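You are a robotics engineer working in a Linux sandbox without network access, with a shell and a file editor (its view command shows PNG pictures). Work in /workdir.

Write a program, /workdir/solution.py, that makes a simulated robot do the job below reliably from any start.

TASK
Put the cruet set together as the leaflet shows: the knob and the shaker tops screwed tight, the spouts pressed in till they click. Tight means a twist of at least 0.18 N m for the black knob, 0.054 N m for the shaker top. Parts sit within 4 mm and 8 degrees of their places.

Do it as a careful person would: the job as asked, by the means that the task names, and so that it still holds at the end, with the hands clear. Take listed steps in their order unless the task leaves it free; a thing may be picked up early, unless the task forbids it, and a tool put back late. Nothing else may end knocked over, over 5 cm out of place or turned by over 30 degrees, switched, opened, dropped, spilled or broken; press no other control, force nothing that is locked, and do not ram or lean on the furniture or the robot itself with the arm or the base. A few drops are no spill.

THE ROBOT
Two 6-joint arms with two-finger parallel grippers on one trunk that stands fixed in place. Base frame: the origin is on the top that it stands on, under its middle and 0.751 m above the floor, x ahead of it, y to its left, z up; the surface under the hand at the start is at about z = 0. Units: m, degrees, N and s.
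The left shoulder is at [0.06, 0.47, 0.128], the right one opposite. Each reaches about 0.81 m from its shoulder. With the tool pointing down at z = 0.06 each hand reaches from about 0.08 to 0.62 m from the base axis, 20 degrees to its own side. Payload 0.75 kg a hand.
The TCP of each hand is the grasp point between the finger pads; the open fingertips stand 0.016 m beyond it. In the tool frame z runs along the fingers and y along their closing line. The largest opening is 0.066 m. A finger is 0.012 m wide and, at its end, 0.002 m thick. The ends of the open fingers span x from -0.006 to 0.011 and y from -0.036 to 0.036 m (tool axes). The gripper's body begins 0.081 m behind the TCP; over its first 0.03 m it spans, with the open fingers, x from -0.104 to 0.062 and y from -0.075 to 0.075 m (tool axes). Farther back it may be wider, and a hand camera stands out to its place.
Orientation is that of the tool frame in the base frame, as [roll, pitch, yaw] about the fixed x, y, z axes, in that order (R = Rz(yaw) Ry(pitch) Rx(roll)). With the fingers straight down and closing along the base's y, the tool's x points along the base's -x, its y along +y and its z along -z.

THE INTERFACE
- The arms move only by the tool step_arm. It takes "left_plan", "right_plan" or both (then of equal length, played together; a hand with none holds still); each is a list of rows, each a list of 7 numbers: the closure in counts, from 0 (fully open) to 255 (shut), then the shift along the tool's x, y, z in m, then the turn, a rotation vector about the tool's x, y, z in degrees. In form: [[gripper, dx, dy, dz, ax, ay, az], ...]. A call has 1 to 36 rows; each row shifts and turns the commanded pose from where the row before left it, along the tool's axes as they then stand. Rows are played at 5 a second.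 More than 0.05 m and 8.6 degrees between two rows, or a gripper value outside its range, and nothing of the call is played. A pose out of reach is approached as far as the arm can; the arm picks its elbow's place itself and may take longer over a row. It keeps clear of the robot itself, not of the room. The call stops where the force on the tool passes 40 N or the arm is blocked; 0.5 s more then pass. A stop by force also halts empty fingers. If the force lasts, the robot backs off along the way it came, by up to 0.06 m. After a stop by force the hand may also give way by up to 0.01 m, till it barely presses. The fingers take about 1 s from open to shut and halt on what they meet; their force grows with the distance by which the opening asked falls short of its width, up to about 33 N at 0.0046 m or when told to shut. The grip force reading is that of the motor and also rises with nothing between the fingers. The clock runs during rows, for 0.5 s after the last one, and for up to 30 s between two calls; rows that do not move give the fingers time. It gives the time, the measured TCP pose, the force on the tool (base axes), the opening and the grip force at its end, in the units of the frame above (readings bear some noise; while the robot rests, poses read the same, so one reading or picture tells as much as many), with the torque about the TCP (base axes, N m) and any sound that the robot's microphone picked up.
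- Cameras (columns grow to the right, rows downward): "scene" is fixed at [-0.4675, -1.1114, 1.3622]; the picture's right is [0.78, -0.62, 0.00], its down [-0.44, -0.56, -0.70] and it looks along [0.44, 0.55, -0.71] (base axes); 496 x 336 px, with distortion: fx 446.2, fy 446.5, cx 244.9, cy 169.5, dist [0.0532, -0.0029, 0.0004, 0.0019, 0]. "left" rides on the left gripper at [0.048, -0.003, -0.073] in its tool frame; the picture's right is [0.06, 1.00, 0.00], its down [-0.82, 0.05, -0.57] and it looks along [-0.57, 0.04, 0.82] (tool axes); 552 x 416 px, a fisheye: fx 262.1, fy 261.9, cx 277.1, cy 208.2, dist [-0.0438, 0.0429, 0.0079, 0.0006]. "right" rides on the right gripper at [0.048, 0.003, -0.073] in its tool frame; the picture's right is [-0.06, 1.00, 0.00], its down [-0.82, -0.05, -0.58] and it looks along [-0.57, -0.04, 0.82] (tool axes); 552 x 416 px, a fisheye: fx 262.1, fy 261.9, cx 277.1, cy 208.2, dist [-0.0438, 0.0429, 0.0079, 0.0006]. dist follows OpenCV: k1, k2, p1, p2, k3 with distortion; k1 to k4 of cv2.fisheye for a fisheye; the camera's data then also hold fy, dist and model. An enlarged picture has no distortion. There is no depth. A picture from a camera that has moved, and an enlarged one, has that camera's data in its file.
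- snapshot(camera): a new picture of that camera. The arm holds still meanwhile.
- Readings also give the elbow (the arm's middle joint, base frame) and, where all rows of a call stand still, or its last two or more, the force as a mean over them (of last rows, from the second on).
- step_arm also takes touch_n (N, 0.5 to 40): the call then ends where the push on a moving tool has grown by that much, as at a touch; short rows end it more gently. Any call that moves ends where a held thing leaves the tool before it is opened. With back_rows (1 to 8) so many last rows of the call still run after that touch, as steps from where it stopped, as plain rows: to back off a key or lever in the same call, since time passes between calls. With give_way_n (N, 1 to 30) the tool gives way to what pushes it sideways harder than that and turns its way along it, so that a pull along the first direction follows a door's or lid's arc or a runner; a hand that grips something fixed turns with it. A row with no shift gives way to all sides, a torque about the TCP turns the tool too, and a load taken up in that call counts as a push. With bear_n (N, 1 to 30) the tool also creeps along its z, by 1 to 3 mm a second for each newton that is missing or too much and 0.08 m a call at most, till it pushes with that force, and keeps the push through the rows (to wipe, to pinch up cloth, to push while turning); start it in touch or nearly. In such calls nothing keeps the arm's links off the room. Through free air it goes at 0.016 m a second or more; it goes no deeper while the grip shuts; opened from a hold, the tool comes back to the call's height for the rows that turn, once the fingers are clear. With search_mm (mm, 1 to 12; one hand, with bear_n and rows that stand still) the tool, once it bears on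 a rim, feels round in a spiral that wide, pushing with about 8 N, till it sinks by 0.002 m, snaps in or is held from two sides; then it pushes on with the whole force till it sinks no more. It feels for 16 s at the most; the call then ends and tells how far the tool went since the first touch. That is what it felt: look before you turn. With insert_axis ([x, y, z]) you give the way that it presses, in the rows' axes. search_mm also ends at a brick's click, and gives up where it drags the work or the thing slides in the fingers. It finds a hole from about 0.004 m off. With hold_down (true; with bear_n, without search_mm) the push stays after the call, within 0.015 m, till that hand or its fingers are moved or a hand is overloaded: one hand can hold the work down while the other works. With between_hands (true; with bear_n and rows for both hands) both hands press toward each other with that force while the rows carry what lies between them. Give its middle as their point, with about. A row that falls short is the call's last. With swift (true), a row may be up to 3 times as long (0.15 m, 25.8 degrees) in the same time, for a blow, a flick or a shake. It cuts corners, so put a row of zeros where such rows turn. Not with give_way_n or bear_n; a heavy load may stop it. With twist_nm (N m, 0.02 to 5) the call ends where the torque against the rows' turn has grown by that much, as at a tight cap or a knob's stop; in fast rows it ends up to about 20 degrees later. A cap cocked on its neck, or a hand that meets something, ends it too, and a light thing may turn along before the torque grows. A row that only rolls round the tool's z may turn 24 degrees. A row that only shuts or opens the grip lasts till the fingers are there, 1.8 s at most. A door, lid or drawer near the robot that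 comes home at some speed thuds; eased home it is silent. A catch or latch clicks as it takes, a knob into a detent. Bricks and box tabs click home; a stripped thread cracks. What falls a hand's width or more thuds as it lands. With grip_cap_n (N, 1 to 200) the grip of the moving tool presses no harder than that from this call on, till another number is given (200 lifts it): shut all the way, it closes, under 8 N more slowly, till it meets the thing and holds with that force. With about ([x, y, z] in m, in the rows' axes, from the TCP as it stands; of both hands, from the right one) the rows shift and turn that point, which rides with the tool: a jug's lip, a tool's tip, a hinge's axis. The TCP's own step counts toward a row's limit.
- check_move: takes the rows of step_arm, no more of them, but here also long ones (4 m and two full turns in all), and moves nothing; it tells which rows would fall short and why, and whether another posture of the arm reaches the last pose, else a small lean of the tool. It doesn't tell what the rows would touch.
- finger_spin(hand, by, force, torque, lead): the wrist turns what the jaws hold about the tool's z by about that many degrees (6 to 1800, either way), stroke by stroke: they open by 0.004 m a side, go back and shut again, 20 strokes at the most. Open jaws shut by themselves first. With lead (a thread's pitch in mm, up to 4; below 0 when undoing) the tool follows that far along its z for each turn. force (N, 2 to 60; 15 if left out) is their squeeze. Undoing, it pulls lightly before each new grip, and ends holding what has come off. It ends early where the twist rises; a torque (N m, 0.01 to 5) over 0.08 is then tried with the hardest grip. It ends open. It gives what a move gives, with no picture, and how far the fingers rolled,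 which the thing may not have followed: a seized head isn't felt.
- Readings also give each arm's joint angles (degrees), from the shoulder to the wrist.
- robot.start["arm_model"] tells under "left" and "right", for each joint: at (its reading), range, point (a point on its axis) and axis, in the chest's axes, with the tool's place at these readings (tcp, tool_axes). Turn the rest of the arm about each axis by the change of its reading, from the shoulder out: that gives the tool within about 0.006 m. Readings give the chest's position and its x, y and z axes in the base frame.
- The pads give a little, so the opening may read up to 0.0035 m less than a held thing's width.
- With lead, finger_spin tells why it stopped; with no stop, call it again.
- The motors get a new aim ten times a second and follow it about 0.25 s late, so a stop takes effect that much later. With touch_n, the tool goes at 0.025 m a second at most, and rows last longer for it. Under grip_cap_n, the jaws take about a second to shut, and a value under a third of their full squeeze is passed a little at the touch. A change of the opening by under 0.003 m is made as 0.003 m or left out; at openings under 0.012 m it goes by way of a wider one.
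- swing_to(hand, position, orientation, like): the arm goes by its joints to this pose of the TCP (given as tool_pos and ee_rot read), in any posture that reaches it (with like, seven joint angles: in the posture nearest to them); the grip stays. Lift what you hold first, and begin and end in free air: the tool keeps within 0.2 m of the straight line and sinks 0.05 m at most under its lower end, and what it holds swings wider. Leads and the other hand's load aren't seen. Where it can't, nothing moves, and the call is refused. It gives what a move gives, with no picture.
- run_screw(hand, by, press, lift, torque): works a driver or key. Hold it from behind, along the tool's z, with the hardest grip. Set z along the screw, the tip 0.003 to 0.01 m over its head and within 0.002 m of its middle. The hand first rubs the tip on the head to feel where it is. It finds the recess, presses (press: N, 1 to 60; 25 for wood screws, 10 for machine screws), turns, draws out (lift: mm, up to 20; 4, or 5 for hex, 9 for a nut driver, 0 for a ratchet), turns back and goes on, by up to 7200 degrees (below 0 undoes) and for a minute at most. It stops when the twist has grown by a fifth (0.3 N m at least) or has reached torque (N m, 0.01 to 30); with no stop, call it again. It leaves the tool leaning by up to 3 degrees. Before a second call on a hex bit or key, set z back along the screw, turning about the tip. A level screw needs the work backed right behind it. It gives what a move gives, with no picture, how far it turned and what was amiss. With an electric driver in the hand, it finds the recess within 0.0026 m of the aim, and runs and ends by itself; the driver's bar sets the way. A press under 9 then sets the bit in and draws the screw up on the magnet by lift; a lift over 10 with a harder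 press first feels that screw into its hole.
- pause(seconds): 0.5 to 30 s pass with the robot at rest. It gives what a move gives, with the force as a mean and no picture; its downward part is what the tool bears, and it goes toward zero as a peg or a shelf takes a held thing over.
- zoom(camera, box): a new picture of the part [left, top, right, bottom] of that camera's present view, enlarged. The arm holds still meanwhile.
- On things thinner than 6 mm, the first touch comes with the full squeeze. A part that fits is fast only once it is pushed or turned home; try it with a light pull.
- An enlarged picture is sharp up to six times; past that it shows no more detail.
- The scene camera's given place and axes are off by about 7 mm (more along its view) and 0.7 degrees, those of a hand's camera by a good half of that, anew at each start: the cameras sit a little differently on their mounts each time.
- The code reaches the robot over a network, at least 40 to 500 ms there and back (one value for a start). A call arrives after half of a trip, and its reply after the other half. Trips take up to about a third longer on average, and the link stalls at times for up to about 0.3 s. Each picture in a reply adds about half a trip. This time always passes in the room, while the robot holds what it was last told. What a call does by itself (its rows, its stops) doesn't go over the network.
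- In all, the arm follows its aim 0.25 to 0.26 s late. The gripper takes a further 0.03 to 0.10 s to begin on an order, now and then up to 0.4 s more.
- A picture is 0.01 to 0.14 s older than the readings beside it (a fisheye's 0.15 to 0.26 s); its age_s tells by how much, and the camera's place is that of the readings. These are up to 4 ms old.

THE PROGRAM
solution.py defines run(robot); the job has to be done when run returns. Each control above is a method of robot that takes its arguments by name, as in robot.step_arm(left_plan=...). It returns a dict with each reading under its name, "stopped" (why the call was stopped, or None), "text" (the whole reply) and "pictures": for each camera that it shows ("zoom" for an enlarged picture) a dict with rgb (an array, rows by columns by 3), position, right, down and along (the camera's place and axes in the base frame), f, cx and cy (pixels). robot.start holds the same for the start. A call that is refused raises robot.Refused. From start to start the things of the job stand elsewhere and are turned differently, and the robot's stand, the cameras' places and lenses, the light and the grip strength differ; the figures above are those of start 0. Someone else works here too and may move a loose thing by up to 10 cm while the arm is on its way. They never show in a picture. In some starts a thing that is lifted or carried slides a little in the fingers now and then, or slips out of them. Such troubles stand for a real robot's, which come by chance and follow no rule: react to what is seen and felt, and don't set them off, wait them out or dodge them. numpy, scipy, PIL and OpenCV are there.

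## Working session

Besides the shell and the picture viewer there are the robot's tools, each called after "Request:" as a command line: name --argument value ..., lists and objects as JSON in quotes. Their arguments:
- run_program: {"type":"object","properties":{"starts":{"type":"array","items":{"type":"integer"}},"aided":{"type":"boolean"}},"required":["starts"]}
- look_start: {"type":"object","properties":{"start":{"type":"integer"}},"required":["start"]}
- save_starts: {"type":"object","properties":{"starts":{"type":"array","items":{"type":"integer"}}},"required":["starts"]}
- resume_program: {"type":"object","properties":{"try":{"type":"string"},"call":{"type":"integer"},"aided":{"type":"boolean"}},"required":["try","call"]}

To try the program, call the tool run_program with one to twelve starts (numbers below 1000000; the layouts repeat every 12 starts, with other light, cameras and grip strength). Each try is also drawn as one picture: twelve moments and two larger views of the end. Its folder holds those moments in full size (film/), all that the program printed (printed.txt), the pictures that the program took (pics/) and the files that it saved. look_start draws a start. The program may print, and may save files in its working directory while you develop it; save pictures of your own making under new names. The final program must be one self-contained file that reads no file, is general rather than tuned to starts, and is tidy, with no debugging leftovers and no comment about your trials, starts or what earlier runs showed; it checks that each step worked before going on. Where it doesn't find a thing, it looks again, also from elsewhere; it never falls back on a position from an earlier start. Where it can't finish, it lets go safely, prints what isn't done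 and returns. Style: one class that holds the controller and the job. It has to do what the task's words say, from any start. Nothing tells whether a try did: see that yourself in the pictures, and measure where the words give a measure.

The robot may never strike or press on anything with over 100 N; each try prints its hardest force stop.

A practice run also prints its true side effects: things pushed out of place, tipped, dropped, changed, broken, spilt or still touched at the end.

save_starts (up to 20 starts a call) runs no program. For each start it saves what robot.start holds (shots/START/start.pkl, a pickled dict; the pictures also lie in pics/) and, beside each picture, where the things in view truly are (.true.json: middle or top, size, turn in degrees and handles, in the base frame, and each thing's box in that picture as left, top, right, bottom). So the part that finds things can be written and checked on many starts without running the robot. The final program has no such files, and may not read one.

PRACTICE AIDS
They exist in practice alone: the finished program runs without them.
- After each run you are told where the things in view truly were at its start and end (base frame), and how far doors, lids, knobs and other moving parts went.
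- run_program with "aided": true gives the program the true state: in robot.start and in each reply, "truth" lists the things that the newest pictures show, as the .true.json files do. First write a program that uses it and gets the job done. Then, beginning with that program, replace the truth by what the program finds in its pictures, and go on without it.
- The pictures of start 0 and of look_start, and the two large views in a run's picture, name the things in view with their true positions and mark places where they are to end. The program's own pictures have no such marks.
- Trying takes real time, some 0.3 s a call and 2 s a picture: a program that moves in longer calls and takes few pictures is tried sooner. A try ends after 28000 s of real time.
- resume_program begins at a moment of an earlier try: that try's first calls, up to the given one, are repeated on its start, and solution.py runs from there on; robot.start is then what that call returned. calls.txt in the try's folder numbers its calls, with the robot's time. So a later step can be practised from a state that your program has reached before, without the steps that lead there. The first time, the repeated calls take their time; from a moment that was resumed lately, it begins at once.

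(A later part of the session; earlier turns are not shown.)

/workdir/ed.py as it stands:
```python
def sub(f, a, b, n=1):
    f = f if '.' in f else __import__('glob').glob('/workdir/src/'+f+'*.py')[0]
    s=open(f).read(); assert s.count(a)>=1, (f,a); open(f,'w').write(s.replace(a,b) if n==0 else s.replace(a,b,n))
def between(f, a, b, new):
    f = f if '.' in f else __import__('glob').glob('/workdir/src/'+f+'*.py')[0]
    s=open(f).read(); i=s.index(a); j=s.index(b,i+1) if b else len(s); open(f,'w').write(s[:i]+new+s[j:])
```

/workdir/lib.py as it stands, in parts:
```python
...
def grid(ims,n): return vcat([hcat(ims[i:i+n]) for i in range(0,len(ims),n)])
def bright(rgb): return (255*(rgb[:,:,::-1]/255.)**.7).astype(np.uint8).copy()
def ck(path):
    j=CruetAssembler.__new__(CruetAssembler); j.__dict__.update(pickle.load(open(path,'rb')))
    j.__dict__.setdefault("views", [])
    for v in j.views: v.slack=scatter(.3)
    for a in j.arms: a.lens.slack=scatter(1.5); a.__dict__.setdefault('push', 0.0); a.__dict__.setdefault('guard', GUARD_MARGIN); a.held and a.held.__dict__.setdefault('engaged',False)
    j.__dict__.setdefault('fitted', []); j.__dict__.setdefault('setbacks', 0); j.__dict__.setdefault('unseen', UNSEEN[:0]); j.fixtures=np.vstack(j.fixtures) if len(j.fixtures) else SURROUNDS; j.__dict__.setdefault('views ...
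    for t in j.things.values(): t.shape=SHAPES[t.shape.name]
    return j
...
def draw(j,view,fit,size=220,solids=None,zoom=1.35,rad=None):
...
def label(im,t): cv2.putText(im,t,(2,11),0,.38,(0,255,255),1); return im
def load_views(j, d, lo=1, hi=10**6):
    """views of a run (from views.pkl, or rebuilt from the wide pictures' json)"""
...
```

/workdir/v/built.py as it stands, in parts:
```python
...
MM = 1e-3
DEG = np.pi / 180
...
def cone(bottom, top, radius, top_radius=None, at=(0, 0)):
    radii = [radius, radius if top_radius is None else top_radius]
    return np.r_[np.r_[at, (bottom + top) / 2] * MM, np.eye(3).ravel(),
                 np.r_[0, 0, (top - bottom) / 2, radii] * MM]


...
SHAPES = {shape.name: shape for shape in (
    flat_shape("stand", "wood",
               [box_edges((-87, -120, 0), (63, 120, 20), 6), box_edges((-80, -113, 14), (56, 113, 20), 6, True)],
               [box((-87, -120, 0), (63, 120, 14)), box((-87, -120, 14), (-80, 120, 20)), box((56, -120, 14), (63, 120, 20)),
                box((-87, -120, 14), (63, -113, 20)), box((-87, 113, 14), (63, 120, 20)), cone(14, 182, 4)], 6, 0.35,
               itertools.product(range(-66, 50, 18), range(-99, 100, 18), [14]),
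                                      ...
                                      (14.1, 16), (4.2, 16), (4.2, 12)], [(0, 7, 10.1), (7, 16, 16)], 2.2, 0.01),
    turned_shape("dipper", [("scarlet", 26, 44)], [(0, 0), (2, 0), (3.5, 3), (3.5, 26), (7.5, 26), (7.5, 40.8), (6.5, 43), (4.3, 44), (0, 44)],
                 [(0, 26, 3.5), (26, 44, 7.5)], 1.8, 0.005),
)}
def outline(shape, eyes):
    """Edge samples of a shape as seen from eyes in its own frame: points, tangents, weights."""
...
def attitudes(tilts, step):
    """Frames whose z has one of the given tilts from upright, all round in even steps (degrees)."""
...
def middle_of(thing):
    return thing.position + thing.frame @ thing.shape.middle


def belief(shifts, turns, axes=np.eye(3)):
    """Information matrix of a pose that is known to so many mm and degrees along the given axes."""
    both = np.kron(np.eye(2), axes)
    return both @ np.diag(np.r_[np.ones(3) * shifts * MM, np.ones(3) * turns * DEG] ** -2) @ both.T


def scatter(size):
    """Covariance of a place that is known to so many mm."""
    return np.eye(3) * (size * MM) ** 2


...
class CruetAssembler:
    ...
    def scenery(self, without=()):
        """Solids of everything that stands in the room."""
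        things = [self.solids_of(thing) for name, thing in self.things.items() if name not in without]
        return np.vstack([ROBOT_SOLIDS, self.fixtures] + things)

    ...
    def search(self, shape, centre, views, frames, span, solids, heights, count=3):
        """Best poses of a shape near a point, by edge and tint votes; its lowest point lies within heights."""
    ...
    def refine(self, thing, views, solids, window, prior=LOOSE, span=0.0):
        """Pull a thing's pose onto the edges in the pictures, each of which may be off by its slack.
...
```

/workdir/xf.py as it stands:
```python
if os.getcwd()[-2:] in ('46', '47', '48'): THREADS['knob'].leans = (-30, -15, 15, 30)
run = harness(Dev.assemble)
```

```bash
cd /workdir; echo 'run = harness(Dev.assemble)' > xf.py; cat lib.py; cat mt.py; cat t_v.py; cat t_cg2.py; for s in 46 47 48 49 50 51; do echo == $s; grep -nE 'dipper' runs/053_start$s/out.txt | grep -E 'check_grip|sight_in|SLID|SETBACK|pressed' | cut -c1-170 | head -12; done
```

```text
# offline loader: builds the solution's namespace from src/
import os,glob
os.environ['OPENBLAS_NUM_THREADS']='1'
for _f in sorted(glob.glob('/workdir/src/*.py')): pass
exec(compile(''.join(open(f).read() for f in sorted(glob.glob('/workdir/src/[a-y]*.py'))),'/workdir/v/built.py','exec'))
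open('/workdir/v/built.py','w').write(''.join(open(f).read() for f in sorted(glob.glob('/workdir/src/[a-y]*.py'))))
import pickle,sys,time,json
np.set_printoptions(precision=2,suppress=True,linewidth=190); cv2.setNumThreads(1)
def fake(start):
    return CruetAssembler(Record(start=pickle.load(open(f'/workdir/shots/{start}/start.pkl','rb'))))
def hcat(ims):
    h=max(i.shape[0] for i in ims); return np.hstack([np.pad(i,((0,h-i.shape[0]),(0,2),(0,0))) for i in ims])
def vcat(ims):
    w=max(i.shape[1] for i in ims); return np.vstack([np.pad(i,((0,2),(0,w-i.shape[1]),(0,0))) for i in ims])
def grid(ims,n): return vcat([hcat(ims[i:i+n]) for i in range(0,len(ims),n)])
def bright(rgb): return (255*(rgb[:,:,::-1]/255.)**.7).astype(np.uint8).copy()
def ck(path):
    j=CruetAssembler.__new__(CruetAssembler); j.__dict__.update(pickle.load(open(path,'rb')))
    j.__dict__.setdefault("views", [])
    for v in j.views: v.slack=scatter(.3)
    for a in j.arms: a.lens.slack=scatter(1.5); a.__dict__.setdefault('push', 0.0); a.__dict__.setdefault('guard', GUARD_MARGIN); a.held and a.held.__dict__.setdefault('engaged',False)
    j.__dict__.setdefault('fitted', []); j.__dict__.setdefault('setbacks', 0); j.__dict__.setdefault('unseen', UNSEEN[:0]); j.fixtures=np.vstack(j.fixtures) if len(j.fixtures) else SURROUNDS; j.__dict__.setdefault('views', [])
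    for t in j.things.values(): t.shape=SHAPES[t.shape.name]
    return j
def survey_ck(s): return ck(f'/workdir/sv/{s}.pkl')
NAMES={'cruet stand':'stand','holed rack':'rack','wooden stem':'stem','white collar':'collar','oil bottle':'oil','vinegar bottle':'vinegar','salt caster':'salt','pepper caster':'pepper','sugar caster':'sugar','mustard pot':'pot','blue liner':'liner','mustard lid':'lid','mustard dipper':'dipper','black knob':'knob','pouring spout':'spout','shaker top':'top'}
def draw(j,view,fit,size=220,solids=None,zoom=1.35,rad=None):
    sh=fit.shape; c=fit.position+fit.frame@sh.middle; ax=frame_along(c-view.centre); rad=rad or sh.reach*zoom
    m=np.linspace(-rad,rad,size); P=c+m[None,:,None]*ax[:,0]*-1+m[:,None,None]*ax[:,1]*-1
    im=bright(j.sample(view.rgb,project(view,P)))
    p,t,w=(a[0] for a in outline(sh,((view.centre-fit.position)@fit.frame)[None])); p=fit.position+p[w>0]@fit.frame.T
    ok=j.unblocked(view,p,ROBOT_SOLIDS if solids is None else solids)
    l=(p-view.centre)@ax; uv=-l[:,:2]/l[:,2:]*norm(c-view.centre)/rad*(size-1)/2+(size-1)/2
    for q,o in zip(uv,ok): cv2.circle(im,tuple(np.round(q*16).astype(int).tolist()),12,(255,0,255) if o else (128,64,0),-1,cv2.LINE_AA,4)
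    return im
def label(im,t): cv2.putText(im,t,(2,11),0,.38,(0,255,255),1); return im
def load_views(j, d, lo=1, hi=10**6):
    """views of a run (from views.pkl, or rebuilt from the wide pictures' json)"""
    arms={a.name:a for a in j.arms}; out=[]
    if os.path.exists(d+'/views.pkl'):
        f=open(d+'/views.pkl','rb'); files={}
        for p in glob.glob(d+'/pics/*.json'):
            if 'true' not in p: c=json.load(open(p)); files[tuple(np.round(c['position'],4)),round(c['cx'],1)]=p[:-4]+'png'
        while True:
            try: r=pickle.load(f)
            except EOFError: break
            if lo<=r['call']<=hi:
                v=Record(**r); v.arm=arms[r['arm']]; v.postures=[(arms[n],q,o) for n,q,o in r['postures']]
                v.rgb=cv2.imread(files[r['key']])[:,:,::-1].copy(); v.centre,v.frame=j.camera_pose(v.arm,v.reading); out.append(v)
        return out
    for p in sorted(glob.glob(d+'/pics/*.json'),key=lambda p:int(os.path.basename(p).split('_')[0])):
        n,cam=os.path.basename(p)[:-5].split('_')[:2]
        if cam in arms and lo<=int(n)<=hi:
            pic=json.load(open(p)); pic['rgb']=cv2.imread(p[:-4]+'png')[:,:,::-1].copy(); a=arms[cam]
            fr=j.picture_frame(pic)@a.mount[1].T; a.reading=inverse(a.nominal,pic['position']-fr@a.mount[0],fr)[0]; a.opening=.066; a.other.reading=j.rest_posture(a.other)
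            v=j.make_view(a,pic); v.call=int(n); out.append(v)
    return out
# mt.py 'start:first-last[:tagregex]' ... -> v/t.jpg   (run number in env R, default last)
import sys,glob,cv2,numpy as np,os,re
R=os.environ.get('R') or sorted(glob.glob('/workdir/runs/*'))[-1].split('/')[-1][:3]; ims=[]
for a in sys.argv[1:]:
    s,r,*t=a.split(':'); lo,hi=(list(map(int,r.split('-')))*2)[:2]
    ims+=[cv2.imread(f) for f in sorted(glob.glob(f'/workdir/runs/{R}_start{s}/tr/*.jpg')) if lo<=int(f.split('/')[-1][:4])<=hi and re.search((t or [''])[0],f.split('/')[-1])]
ims=ims[:24]; n=min(6,len(ims)); ims+=[0*ims[0]]*(-len(ims)%n)
cv2.imwrite('/workdir/v/t.jpg',np.vstack([np.hstack(ims[i:i+n]) for i in range(0,len(ims),n)]))
# t_v.py RUNDIR call... : the full pictures of those calls
from lib import *
d='runs/'+sys.argv[1]; j=ck(sorted(glob.glob(d+'/ck_*'))[0]); calls=list(map(int,sys.argv[2:]))
V=[v for v in load_views(j,d,min(calls),max(calls)) if v.call in calls]
for v in V:
    print(v.call,v.arm.name,[(k,np.round(np.array(t['centre'])*1000),t.get('tilt'),t.get('yaw')) for k in os.environ.get('K','rack').split(',') for t in v.truth.get(k,[])])
cv2.imwrite('v/t.jpg',grid([label(bright(v.rgb),str(v.call)) for v in V],3))
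from lib import *
import re,collections
rng=np.random.default_rng(1); res=collections.defaultdict(list)
for d in sys.argv[1:]:
    cks=sorted(glob.glob(d+'/ck_*')); seen=set()
    for l in open(d+'/out.txt'):
        m=re.match(r'\[(\d+) .*check_grip (\w+) sup (\S+)',l)
        if not m or m[1] in seen: continue
        seen.add(m[1]); call,kind=int(m[1]),m[2]
        if float(m[3])<0.6 or kind in('stand',): continue
        j=ck([k for k in cks if int(k.split('ck_')[1][:4])<call][-1]); v=load_views(j,d,call,call)[0]; a=v.arm; a.reading=v.reading; p,tool=j.pose(a)
        T=[t for t in v.truth.get(kind,[]) if norm(p-t['centre'])<0.07 and t.get('tilt',9)<3]
        if not T: continue
        name=min((k for k,t in j.things.items() if t.shape.name==kind and k not in j.fitted),key=lambda k:k); t=j.things[name]
        t.frame=np.eye(3); t.position=np.array(T[-1]['centre'])-t.shape.middle; t.position-=tool[:,1]*((t.position-p)@tool[:,1]); v.slack=scatter(.35); solids=j.scenery([name])
        ref=j.refine(t,[v],solids,.003,belief((5,.6,5),(0.6,1,.6),tool),0.008)
        if ref.support<0.6: continue
        for k in range(2):
            sw=turn(tool[:,1]*rng.uniform(-20,20)*DEG*(k==1)); size=min(.022,.5*t.shape.reach)
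            t.frame=sw@ref.frame; t.position=p+sw@(ref.position+ref.frame[:,2]*rng.uniform(-.5,1)*size+np.cross(ref.frame[:,2],tool[:,1])*rng.uniform(-.005,.005)-p)
            a.opening=[o for b,r,o in v.postures if b is a][0]; a.grasp=Record(width=a.opening); j.hold(a,t); j.zoom=lambda *x:v
            try: j.check_grip(a); e='%.0f/%.0f'%(norm(middle_of(t)-middle_of(ref))/MM,angle_between(t.frame[:,2],ref.frame[:,2])/DEG)
            except Setback: e='X'
            res[kind].append(e)
for k,v in res.items(): print(k,*v)
== 46
565:[1134 2437s c197]    check_grip dipper sup 0.54 n 27 d [-0.6 -0.2 -0.2] rot [0.3 0.7 0.1] sh [0.2] sd [0.8 0.5 1.2]
567:[1136 2443s c197]    check_grip dipper sup 0.60 n 27 d [-0.1 -0.2 -0.3] rot [ 0.6  0.6 -0.1] sh [0.1] sd [0.6 0.7 1.2]
569:[1138 2445s c197]    sight_in dipper sup 0.59 n 27 d [ 1.6 -0.  -1.4] rot [ 0.1  0.1 -0. ] sh [0.1] sd [1.  1.1 2.3]
571:[1140 2453s c198]    sight_in dipper sup 0.57 n 81 d [ 2.2 -0.7 -0.4] rot [0.  0.3 0. ] sh [0.1 0.5] sd [0.3 0.3 0.3]
== 47
544:[1102 2194s c528]    check_grip dipper sup 0.55 n 27 d [ 0.6 -0.5 -0.2] rot [-0.6 -0.2 -0. ] sh [0.1] sd [0.4 0.8 1.3]
546:[1104 2198s c528]    check_grip dipper sup 0.58 n 26 d [ 0.2  0.  -0.3] rot [-0.3 -0.6  0.1] sh [0.] sd [0.8 0.5 1.3]
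548:[1106 2200s c529]    sight_in dipper sup 0.58 n 27 d [-0.2 -0.6 -1.2] rot [ 0.  -0.3 -0. ] sh [0.1] sd [1.3 0.6 2.3]
550:[1109 2211s c530]    sight_in dipper sup 0.60 n 79 d [-1.3 -0.1 -0.1] rot [-0.1  0.5 -0. ] sh [0.1 0.5] sd [0.3 0.3 0.4]
== 48
669:[1379 3289s c211]    check_grip dipper sup 0.61 n 28 d [-0.5 -0.2 -0.3] rot [0.3 0.6 0. ] sh [0.1] sd [0.8 0.5 1.2]
671:[1381 3295s c212]    check_grip dipper sup 0.67 n 30 d [ 0.4 -0.4 -0.8] rot [-0.2  0.8  0.1] sh [0.2] sd [0.8 0.4 1.2]
673:[1383 3298s c212]    sight_in dipper sup 0.57 n 30 d [ 0.7  0.8 -2.9] rot [-0.1  0.3 -0. ] sh [0.3] sd [1.4 0.5 2.3]
675:[1385 3306s c213]    sight_in dipper sup 0.49 n 87 d [-1.6  0.3 -2. ] rot [ 0.  -0.7  0. ] sh [0.1 0.7] sd [0.3 0.3 0.4]
== 49
531:[1060 2174s c183]    check_grip dipper sup 0.51 n 25 d [ 0.3 -0.6 -0. ] rot [-0.6 -0.2  0. ] sh [0.1] sd [0.4 0.8 1.3]
533:[1062 2179s c184]    check_grip dipper sup 0.49 n 24 d [ 0.7 -0.2 -0.1] rot [-0.5 -1.1 -0. ] sh [0.] sd [0.8 0.5 1.3]
534:[1062 2179s c184]   SLID dipper [  6.   -2.7 -10.1] [-0.8 -1.6 -0. ] TRUE [-10.5   1.3  10.3] tilt 1
536:[1064 2181s c184]    sight_in dipper sup 0.63 n 28 d [-0.5 -1.3 -0. ] rot [-0.2  0.2 -0. ] sh [0.] sd [1.2 0.7 2.3]
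538:[1067 2190s c185]    sight_in dipper sup 0.44 n 87 d [-0.4 -1.2 -1. ] rot [-0.4 -0.   0. ] sh [0.2 0.1] sd [0.3 0.3 0.4]
551:[1092 2238s c187] SETBACK the dipper does not sit in its place @ fit_part
570:[1158 2400s c212]    check_grip dipper sup 0.72 n 60 d [-0.3  0.3 -0.4] rot [-0.1  0.3 -0.2] sh [0.1] sd [0.4 0.3 0.9]
573:[1161 2411s c213]    check_grip dipper sup 0.67 n 58 d [-0.5  0.5 -0.3] rot [-0.2  0.2  0. ] sh [0.1] sd [0.7 0.6 0.6]
577:[1171 2433s c214]    check_grip dipper sup 0.68 n 49 d [-0.4  0.6  0.5] rot [ 0.3 -0.2  0.6] sh [0.1] sd [0.5 0.6 1. ]
578:[1173 2440s c214]    check_grip dipper sup 0.61 n 48 d [ 0.5 -0.3 -0.2] rot [-0.1 -0.3  0. ] sh [0.] sd [1.  0.5 0.6]
580:[1175 2442s c215]    sight_in dipper sup 0.58 n 44 d [ 0.9 -2.2 -0.6] rot [-0.2 -0.1 -0. ] sh [0.2] sd [1.8 0.7 1.2]
582:[1177 2447s c215]    sight_in dipper sup 0.60 n 94 d [-0.6 -1.4  0.2] rot [0.7 0.5 0. ] sh [0.1 0.4] sd [0.3 0.3 0.3]
== 50
534:[1099 2552s c193]    check_grip dipper sup 0.53 n 26 d [ 0.3 -0.2 -0.2] rot [-0.7 -0.2 -0.1] sh [0.1] sd [0.4 0.9 1.2]
536:[1101 2558s c194]    check_grip dipper sup 0.43 n 26 d [ 0.6  0.  -0. ] rot [-0.  -0.1 -0. ] sh [0.1] sd [0.9 0.5 1.2]
537:[1101 2558s c194]   SLID dipper [ 6.3 -2.8 -8.3] [-1.1 -2.4 -0. ] TRUE [-5.1  0.5  8.6] tilt 3
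539:[1103 2560s c194]    sight_in dipper sup 0.70 n 31 d [-0.3 -2.4  0.3] rot [-0.6  0.  -0. ] sh [0.] sd [1.3 0.6 2.3]
541:[1105 2569s c195]    sight_in dipper sup 0.48 n 88 d [ 1.5 -3.  -2.7] rot [-0.3  0.4  0. ] sh [0.1 0. ] sd [0.3 0.3 0.4]
552:[1130 2619s c196] SETBACK the dipper does not sit in its place @ fit_part
580:[1237 2963s c281] SETBACK the dipper is nowhere to be seen @ fit_part>find_part>locate
597:[1348 3329s c354] SETBACK the dipper is nowhere to be seen @ fit_part>find_part>locate
617:[1462 3693s c421] SETBACK there is no way to grip the dipper @ fit_part>put_in>fetch>first_grasp
641:[1568 4035s c497] SETBACK the dipper is nowhere to be seen @ fit_part>find_part>locate
656:[1671 4369s c571] SETBACK the dipper is nowhere to be seen @ fit_part>find_part>locate
== 51
574:[1131 2408s c187]    check_grip dipper sup 0.53 n 26 d [ 0.4 -0.3 -0.2] rot [-0.6 -0.3 -0.1] sh [0.1] sd [0.4 0.9 1.2]
576:[1133 2413s c187]    check_grip dipper sup 0.44 n 26 d [ 0.3 -0.1 -0.1] rot [-0.  -0.1  0. ] sh [0.] sd [0.9 0.5 1.3]
577:[1133 2413s c187]   SLID dipper [ 4.1 -1.5 -5.1] [-1.4 -4.8 -0. ] TRUE [-9.6 -1.7  5.4] tilt 4
579:[1135 2415s c188]    sight_in dipper sup 0.65 n 32 d [-1.4  1.7 -1.5] rot [-0.4  0.3 -0. ] sh [0.1] sd [1.2 0.6 2.2]
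581:[1138 2426s c188]    sight_in dipper sup 0.59 n 86 d [-4.9  3.   4.3] rot [-0.5  0.4 -0. ] sh [0.1 0.1] sd [0.2 0.3 0.4]
```

```bash
cd /workdir; cat > t_dip.py <<'E'
from lib import *
ims=[]
for s,call in [(46,1140),(47,1109),(48,1385),(49,1177),(49,1158),(49,1161),(46,1136),(50,1101)]:
    d=f'runs/053_start{s}'; j=ck(sorted(glob.glob(d+'/ck_*'))[-2])
    v=load_views(j,d,call,call)[0]
    T=v.truth['dipper'][0]; print(T)
    ims.append(label(cv2.resize(bright(v.rgb),(400,400),interpolation=cv2.INTER_AREA),f'{s} {call}'))
cv2.imwrite('v/t.jpg',grid(ims,4))
E
python3 t_dip.py
```

```text
{'name': 'mustard dipper', 'centre': [0.232, -0.067, 0.111], 'size': [0.015, 0.015, 0.044], 'yaw': -116.0, 'tilt': 2, 'foot_top_z': [0.089, 0.133]}
{'name': 'mustard dipper', 'centre': [0.209, -0.063, 0.112], 'size': [0.015, 0.015, 0.044], 'yaw': -38.0, 'tilt': 1, 'foot_top_z': [0.09, 0.134]}
{'name': 'mustard dipper', 'centre': [0.217, -0.067, 0.111], 'size': [0.015, 0.015, 0.044], 'yaw': -47.0, 'tilt': 2, 'foot_top_z': [0.089, 0.133]}
{'name': 'mustard dipper', 'centre': [0.2, -0.059, 0.111], 'size': [0.015, 0.015, 0.044], 'yaw': 75.0, 'tilt': 1, 'foot_top_z': [0.089, 0.134]}
{'name': 'mustard dipper', 'centre': [0.05, 0.067, 0.03], 'size': [0.015, 0.015, 0.044], 'yaw': -72.0, 'tilt': 90, 'foot_top_z': [0.022, 0.039]}
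{'name': 'mustard dipper', 'centre': [0.419, -0.011, 0.163], 'size': [0.015, 0.015, 0.044], 'yaw': 134.0, 'tilt': 73, 'foot_top_z': [0.147, 0.179]}
{'name': 'mustard dipper', 'centre': [0.229, -0.066, 0.128], 'size': [0.015, 0.015, 0.044], 'yaw': -116.0, 'tilt': 1, 'foot_top_z': [0.106, 0.151]}
{'name': 'mustard dipper', 'centre': [0.215, -0.05, 0.134], 'size': [0.015, 0.015, 0.044], 'yaw': -34.0, 'tilt': 3, 'foot_top_z': [0.112, 0.157]}
```

View /workdir/v/t.jpg

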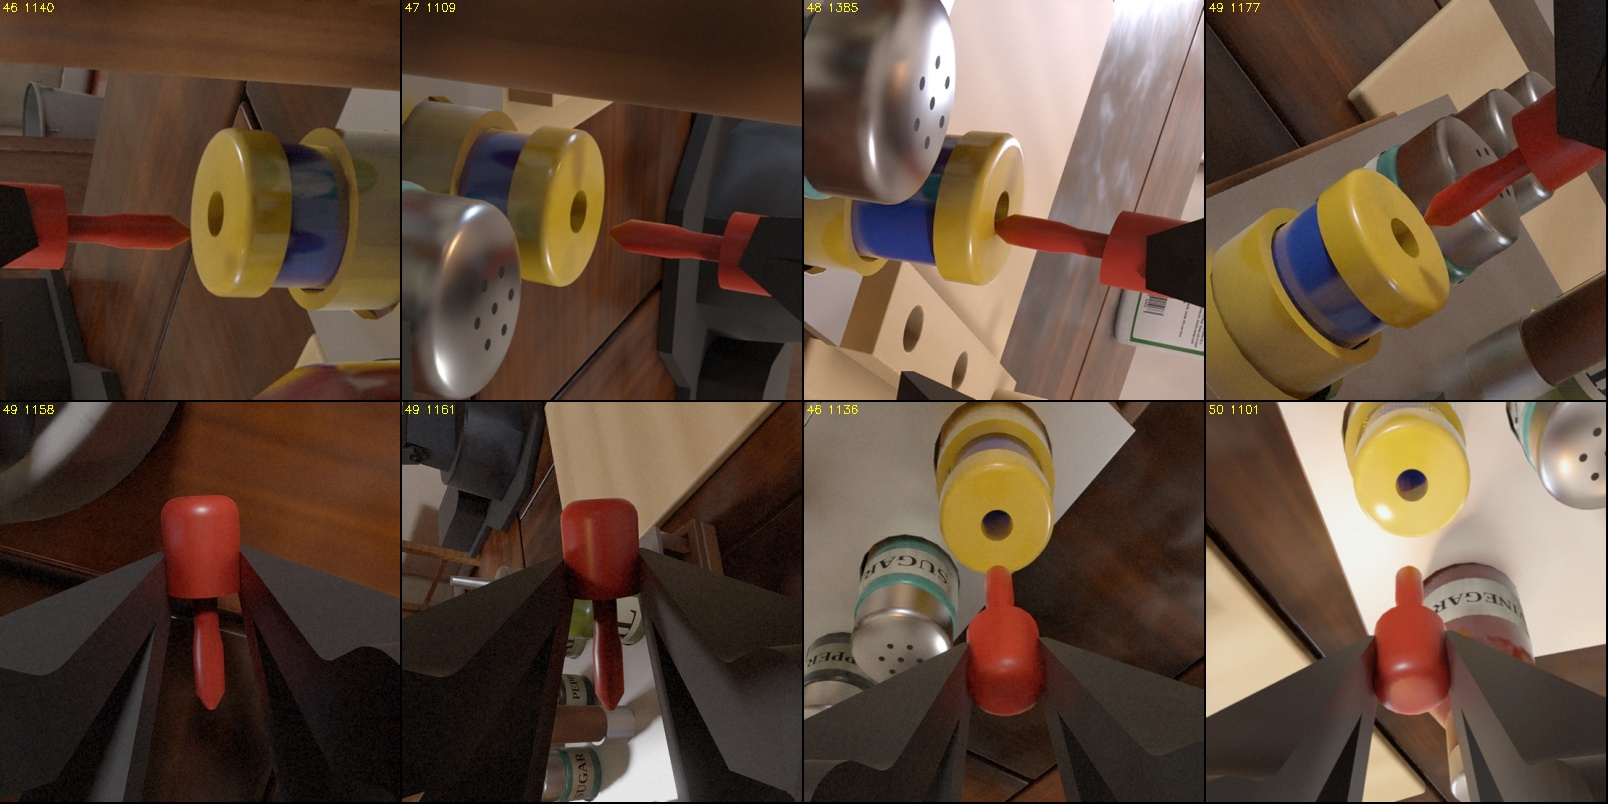

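```bash
cd /workdir; cp -r src src_bak6; python3 - <<'E'
from ed import *
sub('a_x', '''[(0, 0), (2, 0), (3.5, 3), (3.5, 26), (7.5, 26), (7.5, 40.8), (6.5, 43), (4.3, 44), (0, 44)],
                 [(0, 26, 3.5), (26, 44, 7.5)]''', '''[(0, 0), (1, 0), (3.4, 4.7), (3.5, 11), (2.7, 17), (2.7, 26), (7.5, 26), (7.5, 40.8),
                                                   (6.5, 43), (4.3, 44), (0, 44)],
                 [(0, 5, 1, 3.4), (5, 11, 3.4), (11, 17, 3.4, 2.7), (17, 26, 2.7), (26, 44, 7.5)]''')
E
cat > t_dip.py <<'E'
from lib import *
ims=[]
for s,call in [(46,1140),(47,1109),(48,1385),(49,1177),(49,1158),(49,1161),(46,1136),(50,1101)]:
    d=f'runs/053_start{s}'; j=ck(sorted(glob.glob(d+'/ck_*'))[-2])
    v=load_views(j,d,call,call)[0]
    T=v.truth['dipper'][0]; sh=SHAPES['dipper']; v.slack=scatter(.3)
    solids=j.scenery(['dipper'])
    fr=attitudes([T['tilt']],6) if T['tilt']>10 else attitudes([0],6)
    best=None
    for g in j.search(sh,np.array(T['centre']),[v],fr,0.009,solids,(-1,1),4):
        f=j.refine(g,[v],solids,2*MM,belief(6,3),0.003)
        if best is None or f.tally[0,0]>best.tally[0,0]: best=f
    print(s,call,best.support,best.tally,(middle_of(best)-T['centre'])/MM)
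    ims.append(label(draw(j,v,best,400,solids,1.15),f'{s} {call}'))
cv2.imwrite('v/t.jpg',grid(ims,4))
E
python3 t_dip.py; sed -n 1,60p src/a_world.py
```

```text
46 1140 0.808798762376592 [[46.64 54.66 73.45]] [-5.26  0.23 -0.02]
47 1109 0.8200756088825724 [[44.46 51.21 69.78]] [6.08 2.85 0.79]
48 1385 0.8049722280205819 [[49.02 57.9  74.76]] [-1.79 -6.27 -0.86]
49 1177 0.8346427653909735 [[49.42 56.21 70.97]] [ 4.56  3.85 -1.59]
49 1158 0.8484187558878883 [[56.08 63.1  71.03]] [4.04 1.11 0.89]
49 1161 0.821546351610714 [[55.2  64.19 76.1 ]] [ 3.09  0.77 -1.06]
46 1136 0.709017482179344 [[23.42 30.03 40.86]] [-4.03  1.28  2.5 ]
50 1101 0.7111751454579839 [[23.58 30.15 43.84]] [ 3.79  0.09 -6.9 ]


# A solid is one row: centre (3), frame (9), half sizes (3), radius at the bottom and the top.
def box(low, high):
    low, high = np.array(low) * MM, np.array(high) * MM
    return np.r_[(low + high) / 2, np.eye(3).ravel(), (high - low) / 2, 0, 0]


def cone(bottom, top, radius, top_radius=None, at=(0, 0)):
    radii = [radius, radius if top_radius is None else top_radius]
    return np.r_[np.r_[at, (bottom + top) / 2] * MM, np.eye(3).ravel(),
                 np.r_[0, 0, (top - bottom) / 2, radii] * MM]


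def rod_between(start, end, radius):
    return np.r_[(start + end) / 2, frame_along(end - start).ravel(),
                 0, 0, norm(end - start) / 2, radius, radius]


def placed_solids(solids, position, frame):
    moved = np.array(solids, float)
    moved[:, :3] = position + moved[:, :3] @ frame.T
    moved[:, 3:12] = (frame @ moved[:, 3:12].reshape(-1, 3, 3)).reshape(-1, 9)
    return moved


def solid_distance(solid, points):
    local = (points - solid[:3]) @ solid[3:12].reshape(3, 3)
    half, (bottom, top) = solid[12:15], solid[15:]
    along = abs(local[..., 2]) - half[2]
    if bottom or top:
        slope = (top - bottom) / (2 * half[2])
        radius = (top + bottom) / 2 + slope * np.clip(local[..., 2], -half[2], half[2])
        across = (norm(local[..., :2]) - radius) / np.hypot(1, slope)
    else:
        x, y = abs(local[..., 0]) - half[0], abs(local[..., 1]) - half[1]
        across = np.where((x > 0) & (y > 0), np.hypot(x, y), np.maximum(x, y))
    return np.where((across > 0) & (along > 0), np.hypot(across, along), np.maximum(across, along))


def distance_to(solids, points, limit):
    """Signed distance from each point to the nearest solid, exact up to the limit."""
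    flat = points.reshape(-1, 3)
    nearest = np.full(len(flat), float(limit))
    if len(solids) and len(flat):
        extent = solids[:, 12:15] + solids[:, 15:].max(1)[:, None] * [1, 1, 0]
        extent = apply(abs(solids[:, 3:12]).reshape(-1, 3, 3), extent) + limit
        low, high = solids[:, :3] - extent, solids[:, :3] + extent
        x, y, z = np.ascontiguousarray(flat.T)
        for k in np.flatnonzero(((low < flat.max(0)) & (high > flat.min(0))).all(1)):
            near = np.flatnonzero((z < high[k, 2]) & (y > low[k, 1]) & (y < high[k, 1])
                                  & (x > low[k, 0]) & (x < high[k, 0]))
            if len(near):
                nearest[near] = np.minimum(nearest[near], solid_distance(solids[k], flat[near]))
    return nearest.reshape(points.shape[:-1])


def hidden_by(solids, eyes, points):
    """Which lines of sight from points to eyes pass through a solid, a little under its skin."""
    skin, hidden = 0.7 * MM, np.zeros(len(points), bool)
```

View /workdir/v/t.jpg

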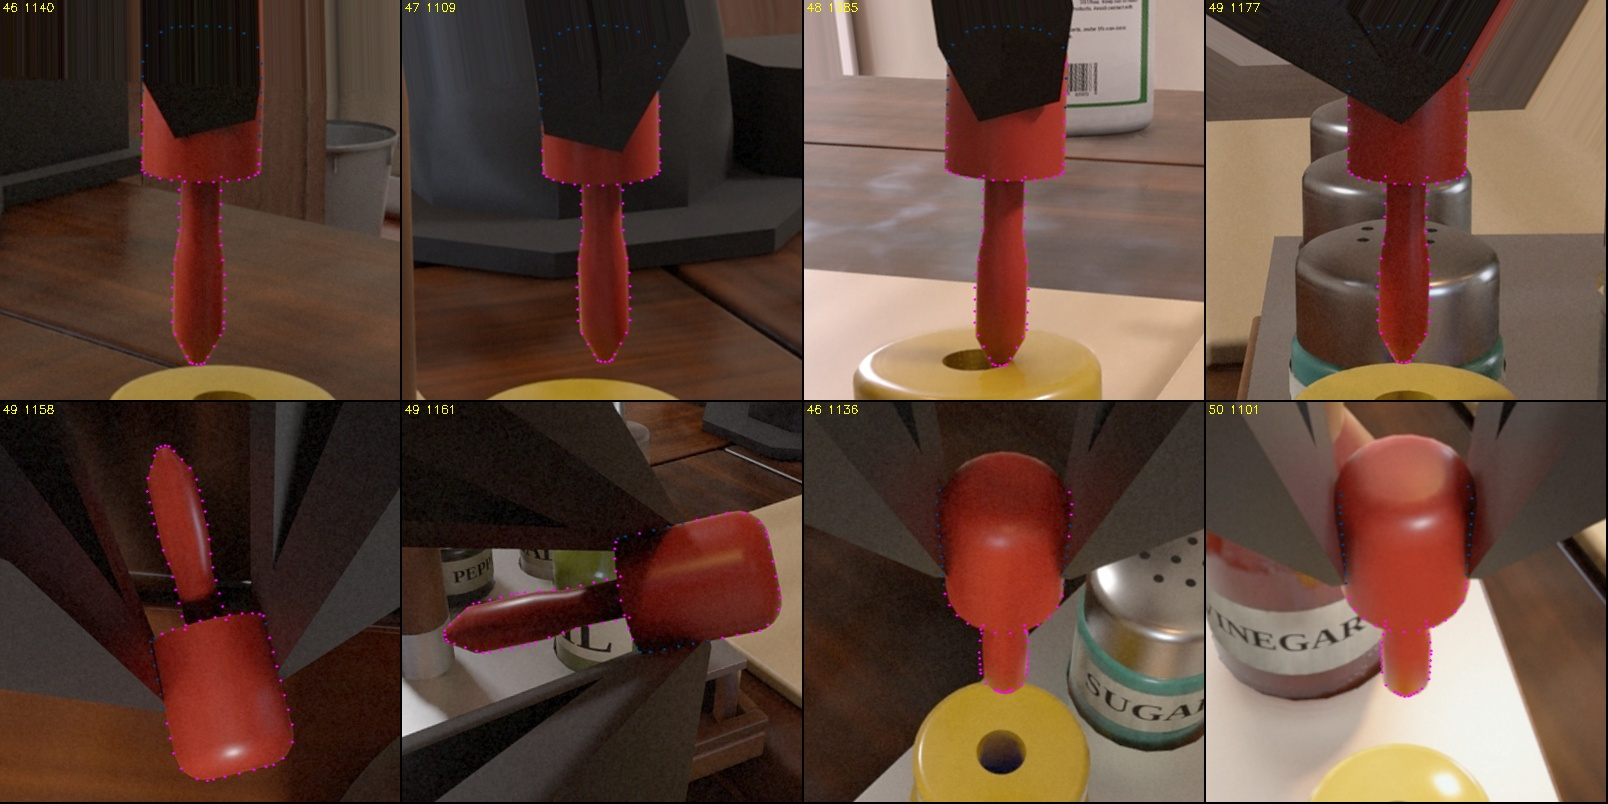

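```bash
cd /workdir; python3 - <<'E'
from ed import *
sub('a_x', '''[(0, 0), (1, 0), (3.4, 4.7), (3.5, 11), (2.7, 17), (2.7, 26), (7.5, 26), (7.5, 40.8),
                                                   (6.5, 43), (4.3, 44), (0, 44)],
                 [(0, 5, 1, 3.4), (5, 11, 3.4), (11, 17, 3.4, 2.7), (17, 26, 2.7), (26, 44, 7.5)]''','''[(0, 0), (1, 0), (3.3, 4.7), (3.3, 12), (2.5, 17), (2.5, 26), (7.5, 26), (7.5, 40.8),
                                                   (6.5, 43), (4.3, 44), (0, 44)],
                 [(0, 5, 1, 3.3), (5, 26, 3.2), (26, 41, 7.5), (41, 44, 7.5, 5)]''')
E
python3 t_dip.py; cat > t_self.py <<'E'
from lib import *
for n,s in SHAPES.items():
    if not s.turned: continue
    out=[]
    for a in (10,25,40,55,70,110,140,165):
        eye=s.middle+0.1*np.array([np.sin(a*DEG),0,np.cos(a*DEG)])
        w=outline(s,eye[None])[2].sum()
        P=s.profile/MM; ex=[cone(min(p[1],q[1]),max(p[1],q[1]),max(p[0],.01),max(q[0],.01)) for p,q in zip(P,P[1:]) if q[1]>p[1]]
        s2=Record(**{**vars(s),'solids':np.array(ex)})
        out.append('%.0f/%.0f'%(w,outline(s2,eye[None])[2].sum()))
    print(n,*out)
E
python3 t_self.py
```

```text
46 1140 0.851937911407942 [[49.09 54.62 74.4 ]] [-4.47  0.97  0.3 ]
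47 1109 0.8157298328191717 [[44.2  51.18 71.74]] [6.51 3.86 1.11]
48 1385 0.834028399380545 [[51.41 58.64 74.46]] [-3.41 -1.28  0.48]
49 1177 0.8915443369820831 [[50.99 54.19 70.93]] [ 4.27  2.13 -0.96]
49 1158 0.8469994711985427 [[56.03 63.15 71.08]] [4.06 1.12 0.87]
49 1161 0.8402643562763676 [[55.63 63.2  74.12]] [ 3.24  0.65 -0.95]
46 1136 0.7515733605277506 [[31.61 39.06 51.6 ]] [-4.82  2.18  0.53]
50 1101 0.7299408178787978 [[28.57 36.14 51.14]] [ 1.02  1.44 -2.19]
stem 46/46 66/66 81/81 91/91 81/81 81/81 81/81 54/54
collar 60/60 72/72 76/76 78/78 80/80 80/80 76/76 67/67
knob 42/42 49/49 62/64 68/69 62/69 83/87 74/78 75/75
oil 55/55 70/70 83/83 91/91 79/79 81/85 74/77 34/47
vinegar 55/55 70/70 83/83 91/91 79/79 81/85 74/77 34/47
spout 59/54 64/60 79/78 86/89 97/95 116/118 94/97 80/90
salt 68/63 75/68 86/77 96/87 94/91 85/87 64/67 34/44
pepper 68/63 75/68 86/77 96/87 94/91 85/87 64/67 34/44
sugar 68/63 75/68 86/77 96/87 94/91 85/87 64/67 34/44
top 48/48 52/52 56/56 56/56 57/57 106/106 102/102 91/91
pot 64/64 89/89 98/98 105/105 108/108 70/70 59/59 46/46
liner 59/59 75/75 85/85 91/91 98/98 68/68 54/54 40/40
lid 55/45 57/48 59/50 68/59 73/64 104/104 109/111 108/108
dipper 29/29 42/42 54/55 63/66 70/70 87/87 69/76 59/59
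```

```bash
cd /workdir; cat > t_stat.py <<'E'
import glob,re,collections,numpy as np,sys
S=collections.defaultdict(list); C=collections.defaultdict(list)
for f in sorted(sum([glob.glob('/workdir/runs/%s_start*/out.txt'%r) for r in sys.argv[1:]],[])):
    L=open(f).read().split('\n'); last=None
    for l in L:
        m=re.search(r'sight_in (\w+) sup (\S+) n (\d+)',l)
        if m: last=(m[1],float(m[2]))
        elif last and 'register' not in l: S[last[0]].append(last[1]); last=None
        m=re.search(r'check_grip (\w+) sup (\S+) n (\d+)',l)
        if m: C[m[1]].append(float(m[2]))
for k in S: print(k,len(S[k]),'sight',np.sort(S[k])[:4],np.median(S[k]),'grip',np.sort(C[k])[:4],np.median(C[k]))
E
python3 t_stat.py 050 051 052 053; for r in 052_start42 052_start43 053_start47; do python3 - <<E
import re
p=None
for l in open('/workdir/runs/$r/out.txt'):
    m=re.match(r'\[(\d+) (\d+)s c(\d+)\]',l)
    if not m: continue
    if p and int(m[3])-p[0]>40: print('$r',p[1][:150],'\n   ',l[:150])
    p=(int(m[3]),l.strip())
E
done
```

```text
rack 14 sight [0.58 0.59 0.62 0.63] 0.675 grip [0.62 0.63 0.65 0.69] 0.74
stem 12 sight [0.79 0.83 0.86 0.89] 0.91 grip [0.64 0.73 0.73 0.76] 0.81
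collar 12 sight [0.79 0.8  0.8  0.8 ] 0.85 grip [0.81 0.82 0.83 0.83] 0.875
knob 12 sight [0.76 0.77 0.78 0.78] 0.795 grip [0.69 0.7  0.72 0.73] 0.785
oil 11 sight [0.72 0.74 0.75 0.76] 0.77 grip [0.6  0.62 0.67 0.68] 0.71
vinegar 11 sight [0.7  0.72 0.73 0.74] 0.77 grip [0.64 0.65 0.67 0.68] 0.73
spout 22 sight [0.7  0.72 0.73 0.74] 0.77 grip [0.43 0.5  0.53 0.55] 0.725
salt 11 sight [0.69 0.74 0.77 0.78] 0.79 grip [0.72 0.72 0.72 0.73] 0.78
pepper 11 sight [0.66 0.71 0.72 0.73] 0.73 grip [0.36 0.59 0.64 0.71] 0.77
sugar 11 sight [0.74 0.75 0.76 0.77] 0.78 grip [0.73 0.74 0.77 0.78] 0.82
top 33 sight [0.69 0.72 0.72 0.73] 0.79 grip [0.69 0.72 0.75 0.75] 0.83
pot 11 sight [0.79 0.83 0.83 0.85] 0.87 grip [0.82 0.82 0.82 0.83] 0.86
liner 11 sight [0.77 0.85 0.86 0.87] 0.89 grip [0.79 0.81 0.84 0.84] 0.87
lid 12 sight [0.66 0.76 0.81 0.82] 0.84 grip [0.48 0.52 0.74 0.75] 0.82
dipper 12 sight [0.43 0.44 0.48 0.49] 0.5549999999999999 grip [0.43 0.44 0.49 0.51] 0.62
052_start42 [43 80s c7] errors [-0.4 -0.2 -0.2  0.1 -2.  -4.2] [-0.3 -0.3 -0.2 -0.7  0.4 -1.4] 312 
    [47 116s c55]    inspect vinegar merit 0.46 lead 49.15 sup 0.68 d [-1.  -1.  -2.3] tilt 0 TRUE [0.1 4.5 1.1] tilt 0

052_start42 [526 1141s c185]    inspect set merit 0.43 lead 0.00 sup 0.81 d [0.4 0.  1. ] tilt 0 
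    [530 1184s c464]    inspect vinegar merit 0.50 lead 62.39 sup 0.76 d [-0.2  1.9 -1.8] tilt 0 TRUE [0.4 2.6 1. ] tilt 0

052_start43 [517 1252s c176]    inspect set merit 0.29 lead 0.00 sup 0.58 d [-0.   0.9  0.4] tilt 0 
    [522 1304s c410]    inspect vinegar merit 0.53 lead 60.22 sup 0.79 d [-0.2  0.9  0. ] tilt 91 TRUE [-13.   -9.9  -0.6] tilt 90

053_start47 [438 870s c102]    inspect set merit 0.37 lead 0.00 sup 0.71 d [0.5 0.1 0.5] tilt 0 
    [443 916s c447]    inspect vinegar merit 0.44 lead 63.29 sup 0.77 d [-0.6  0.9 -0.8] tilt 0 TRUE [-4.6 -0.1 -0.3] tilt 0
```

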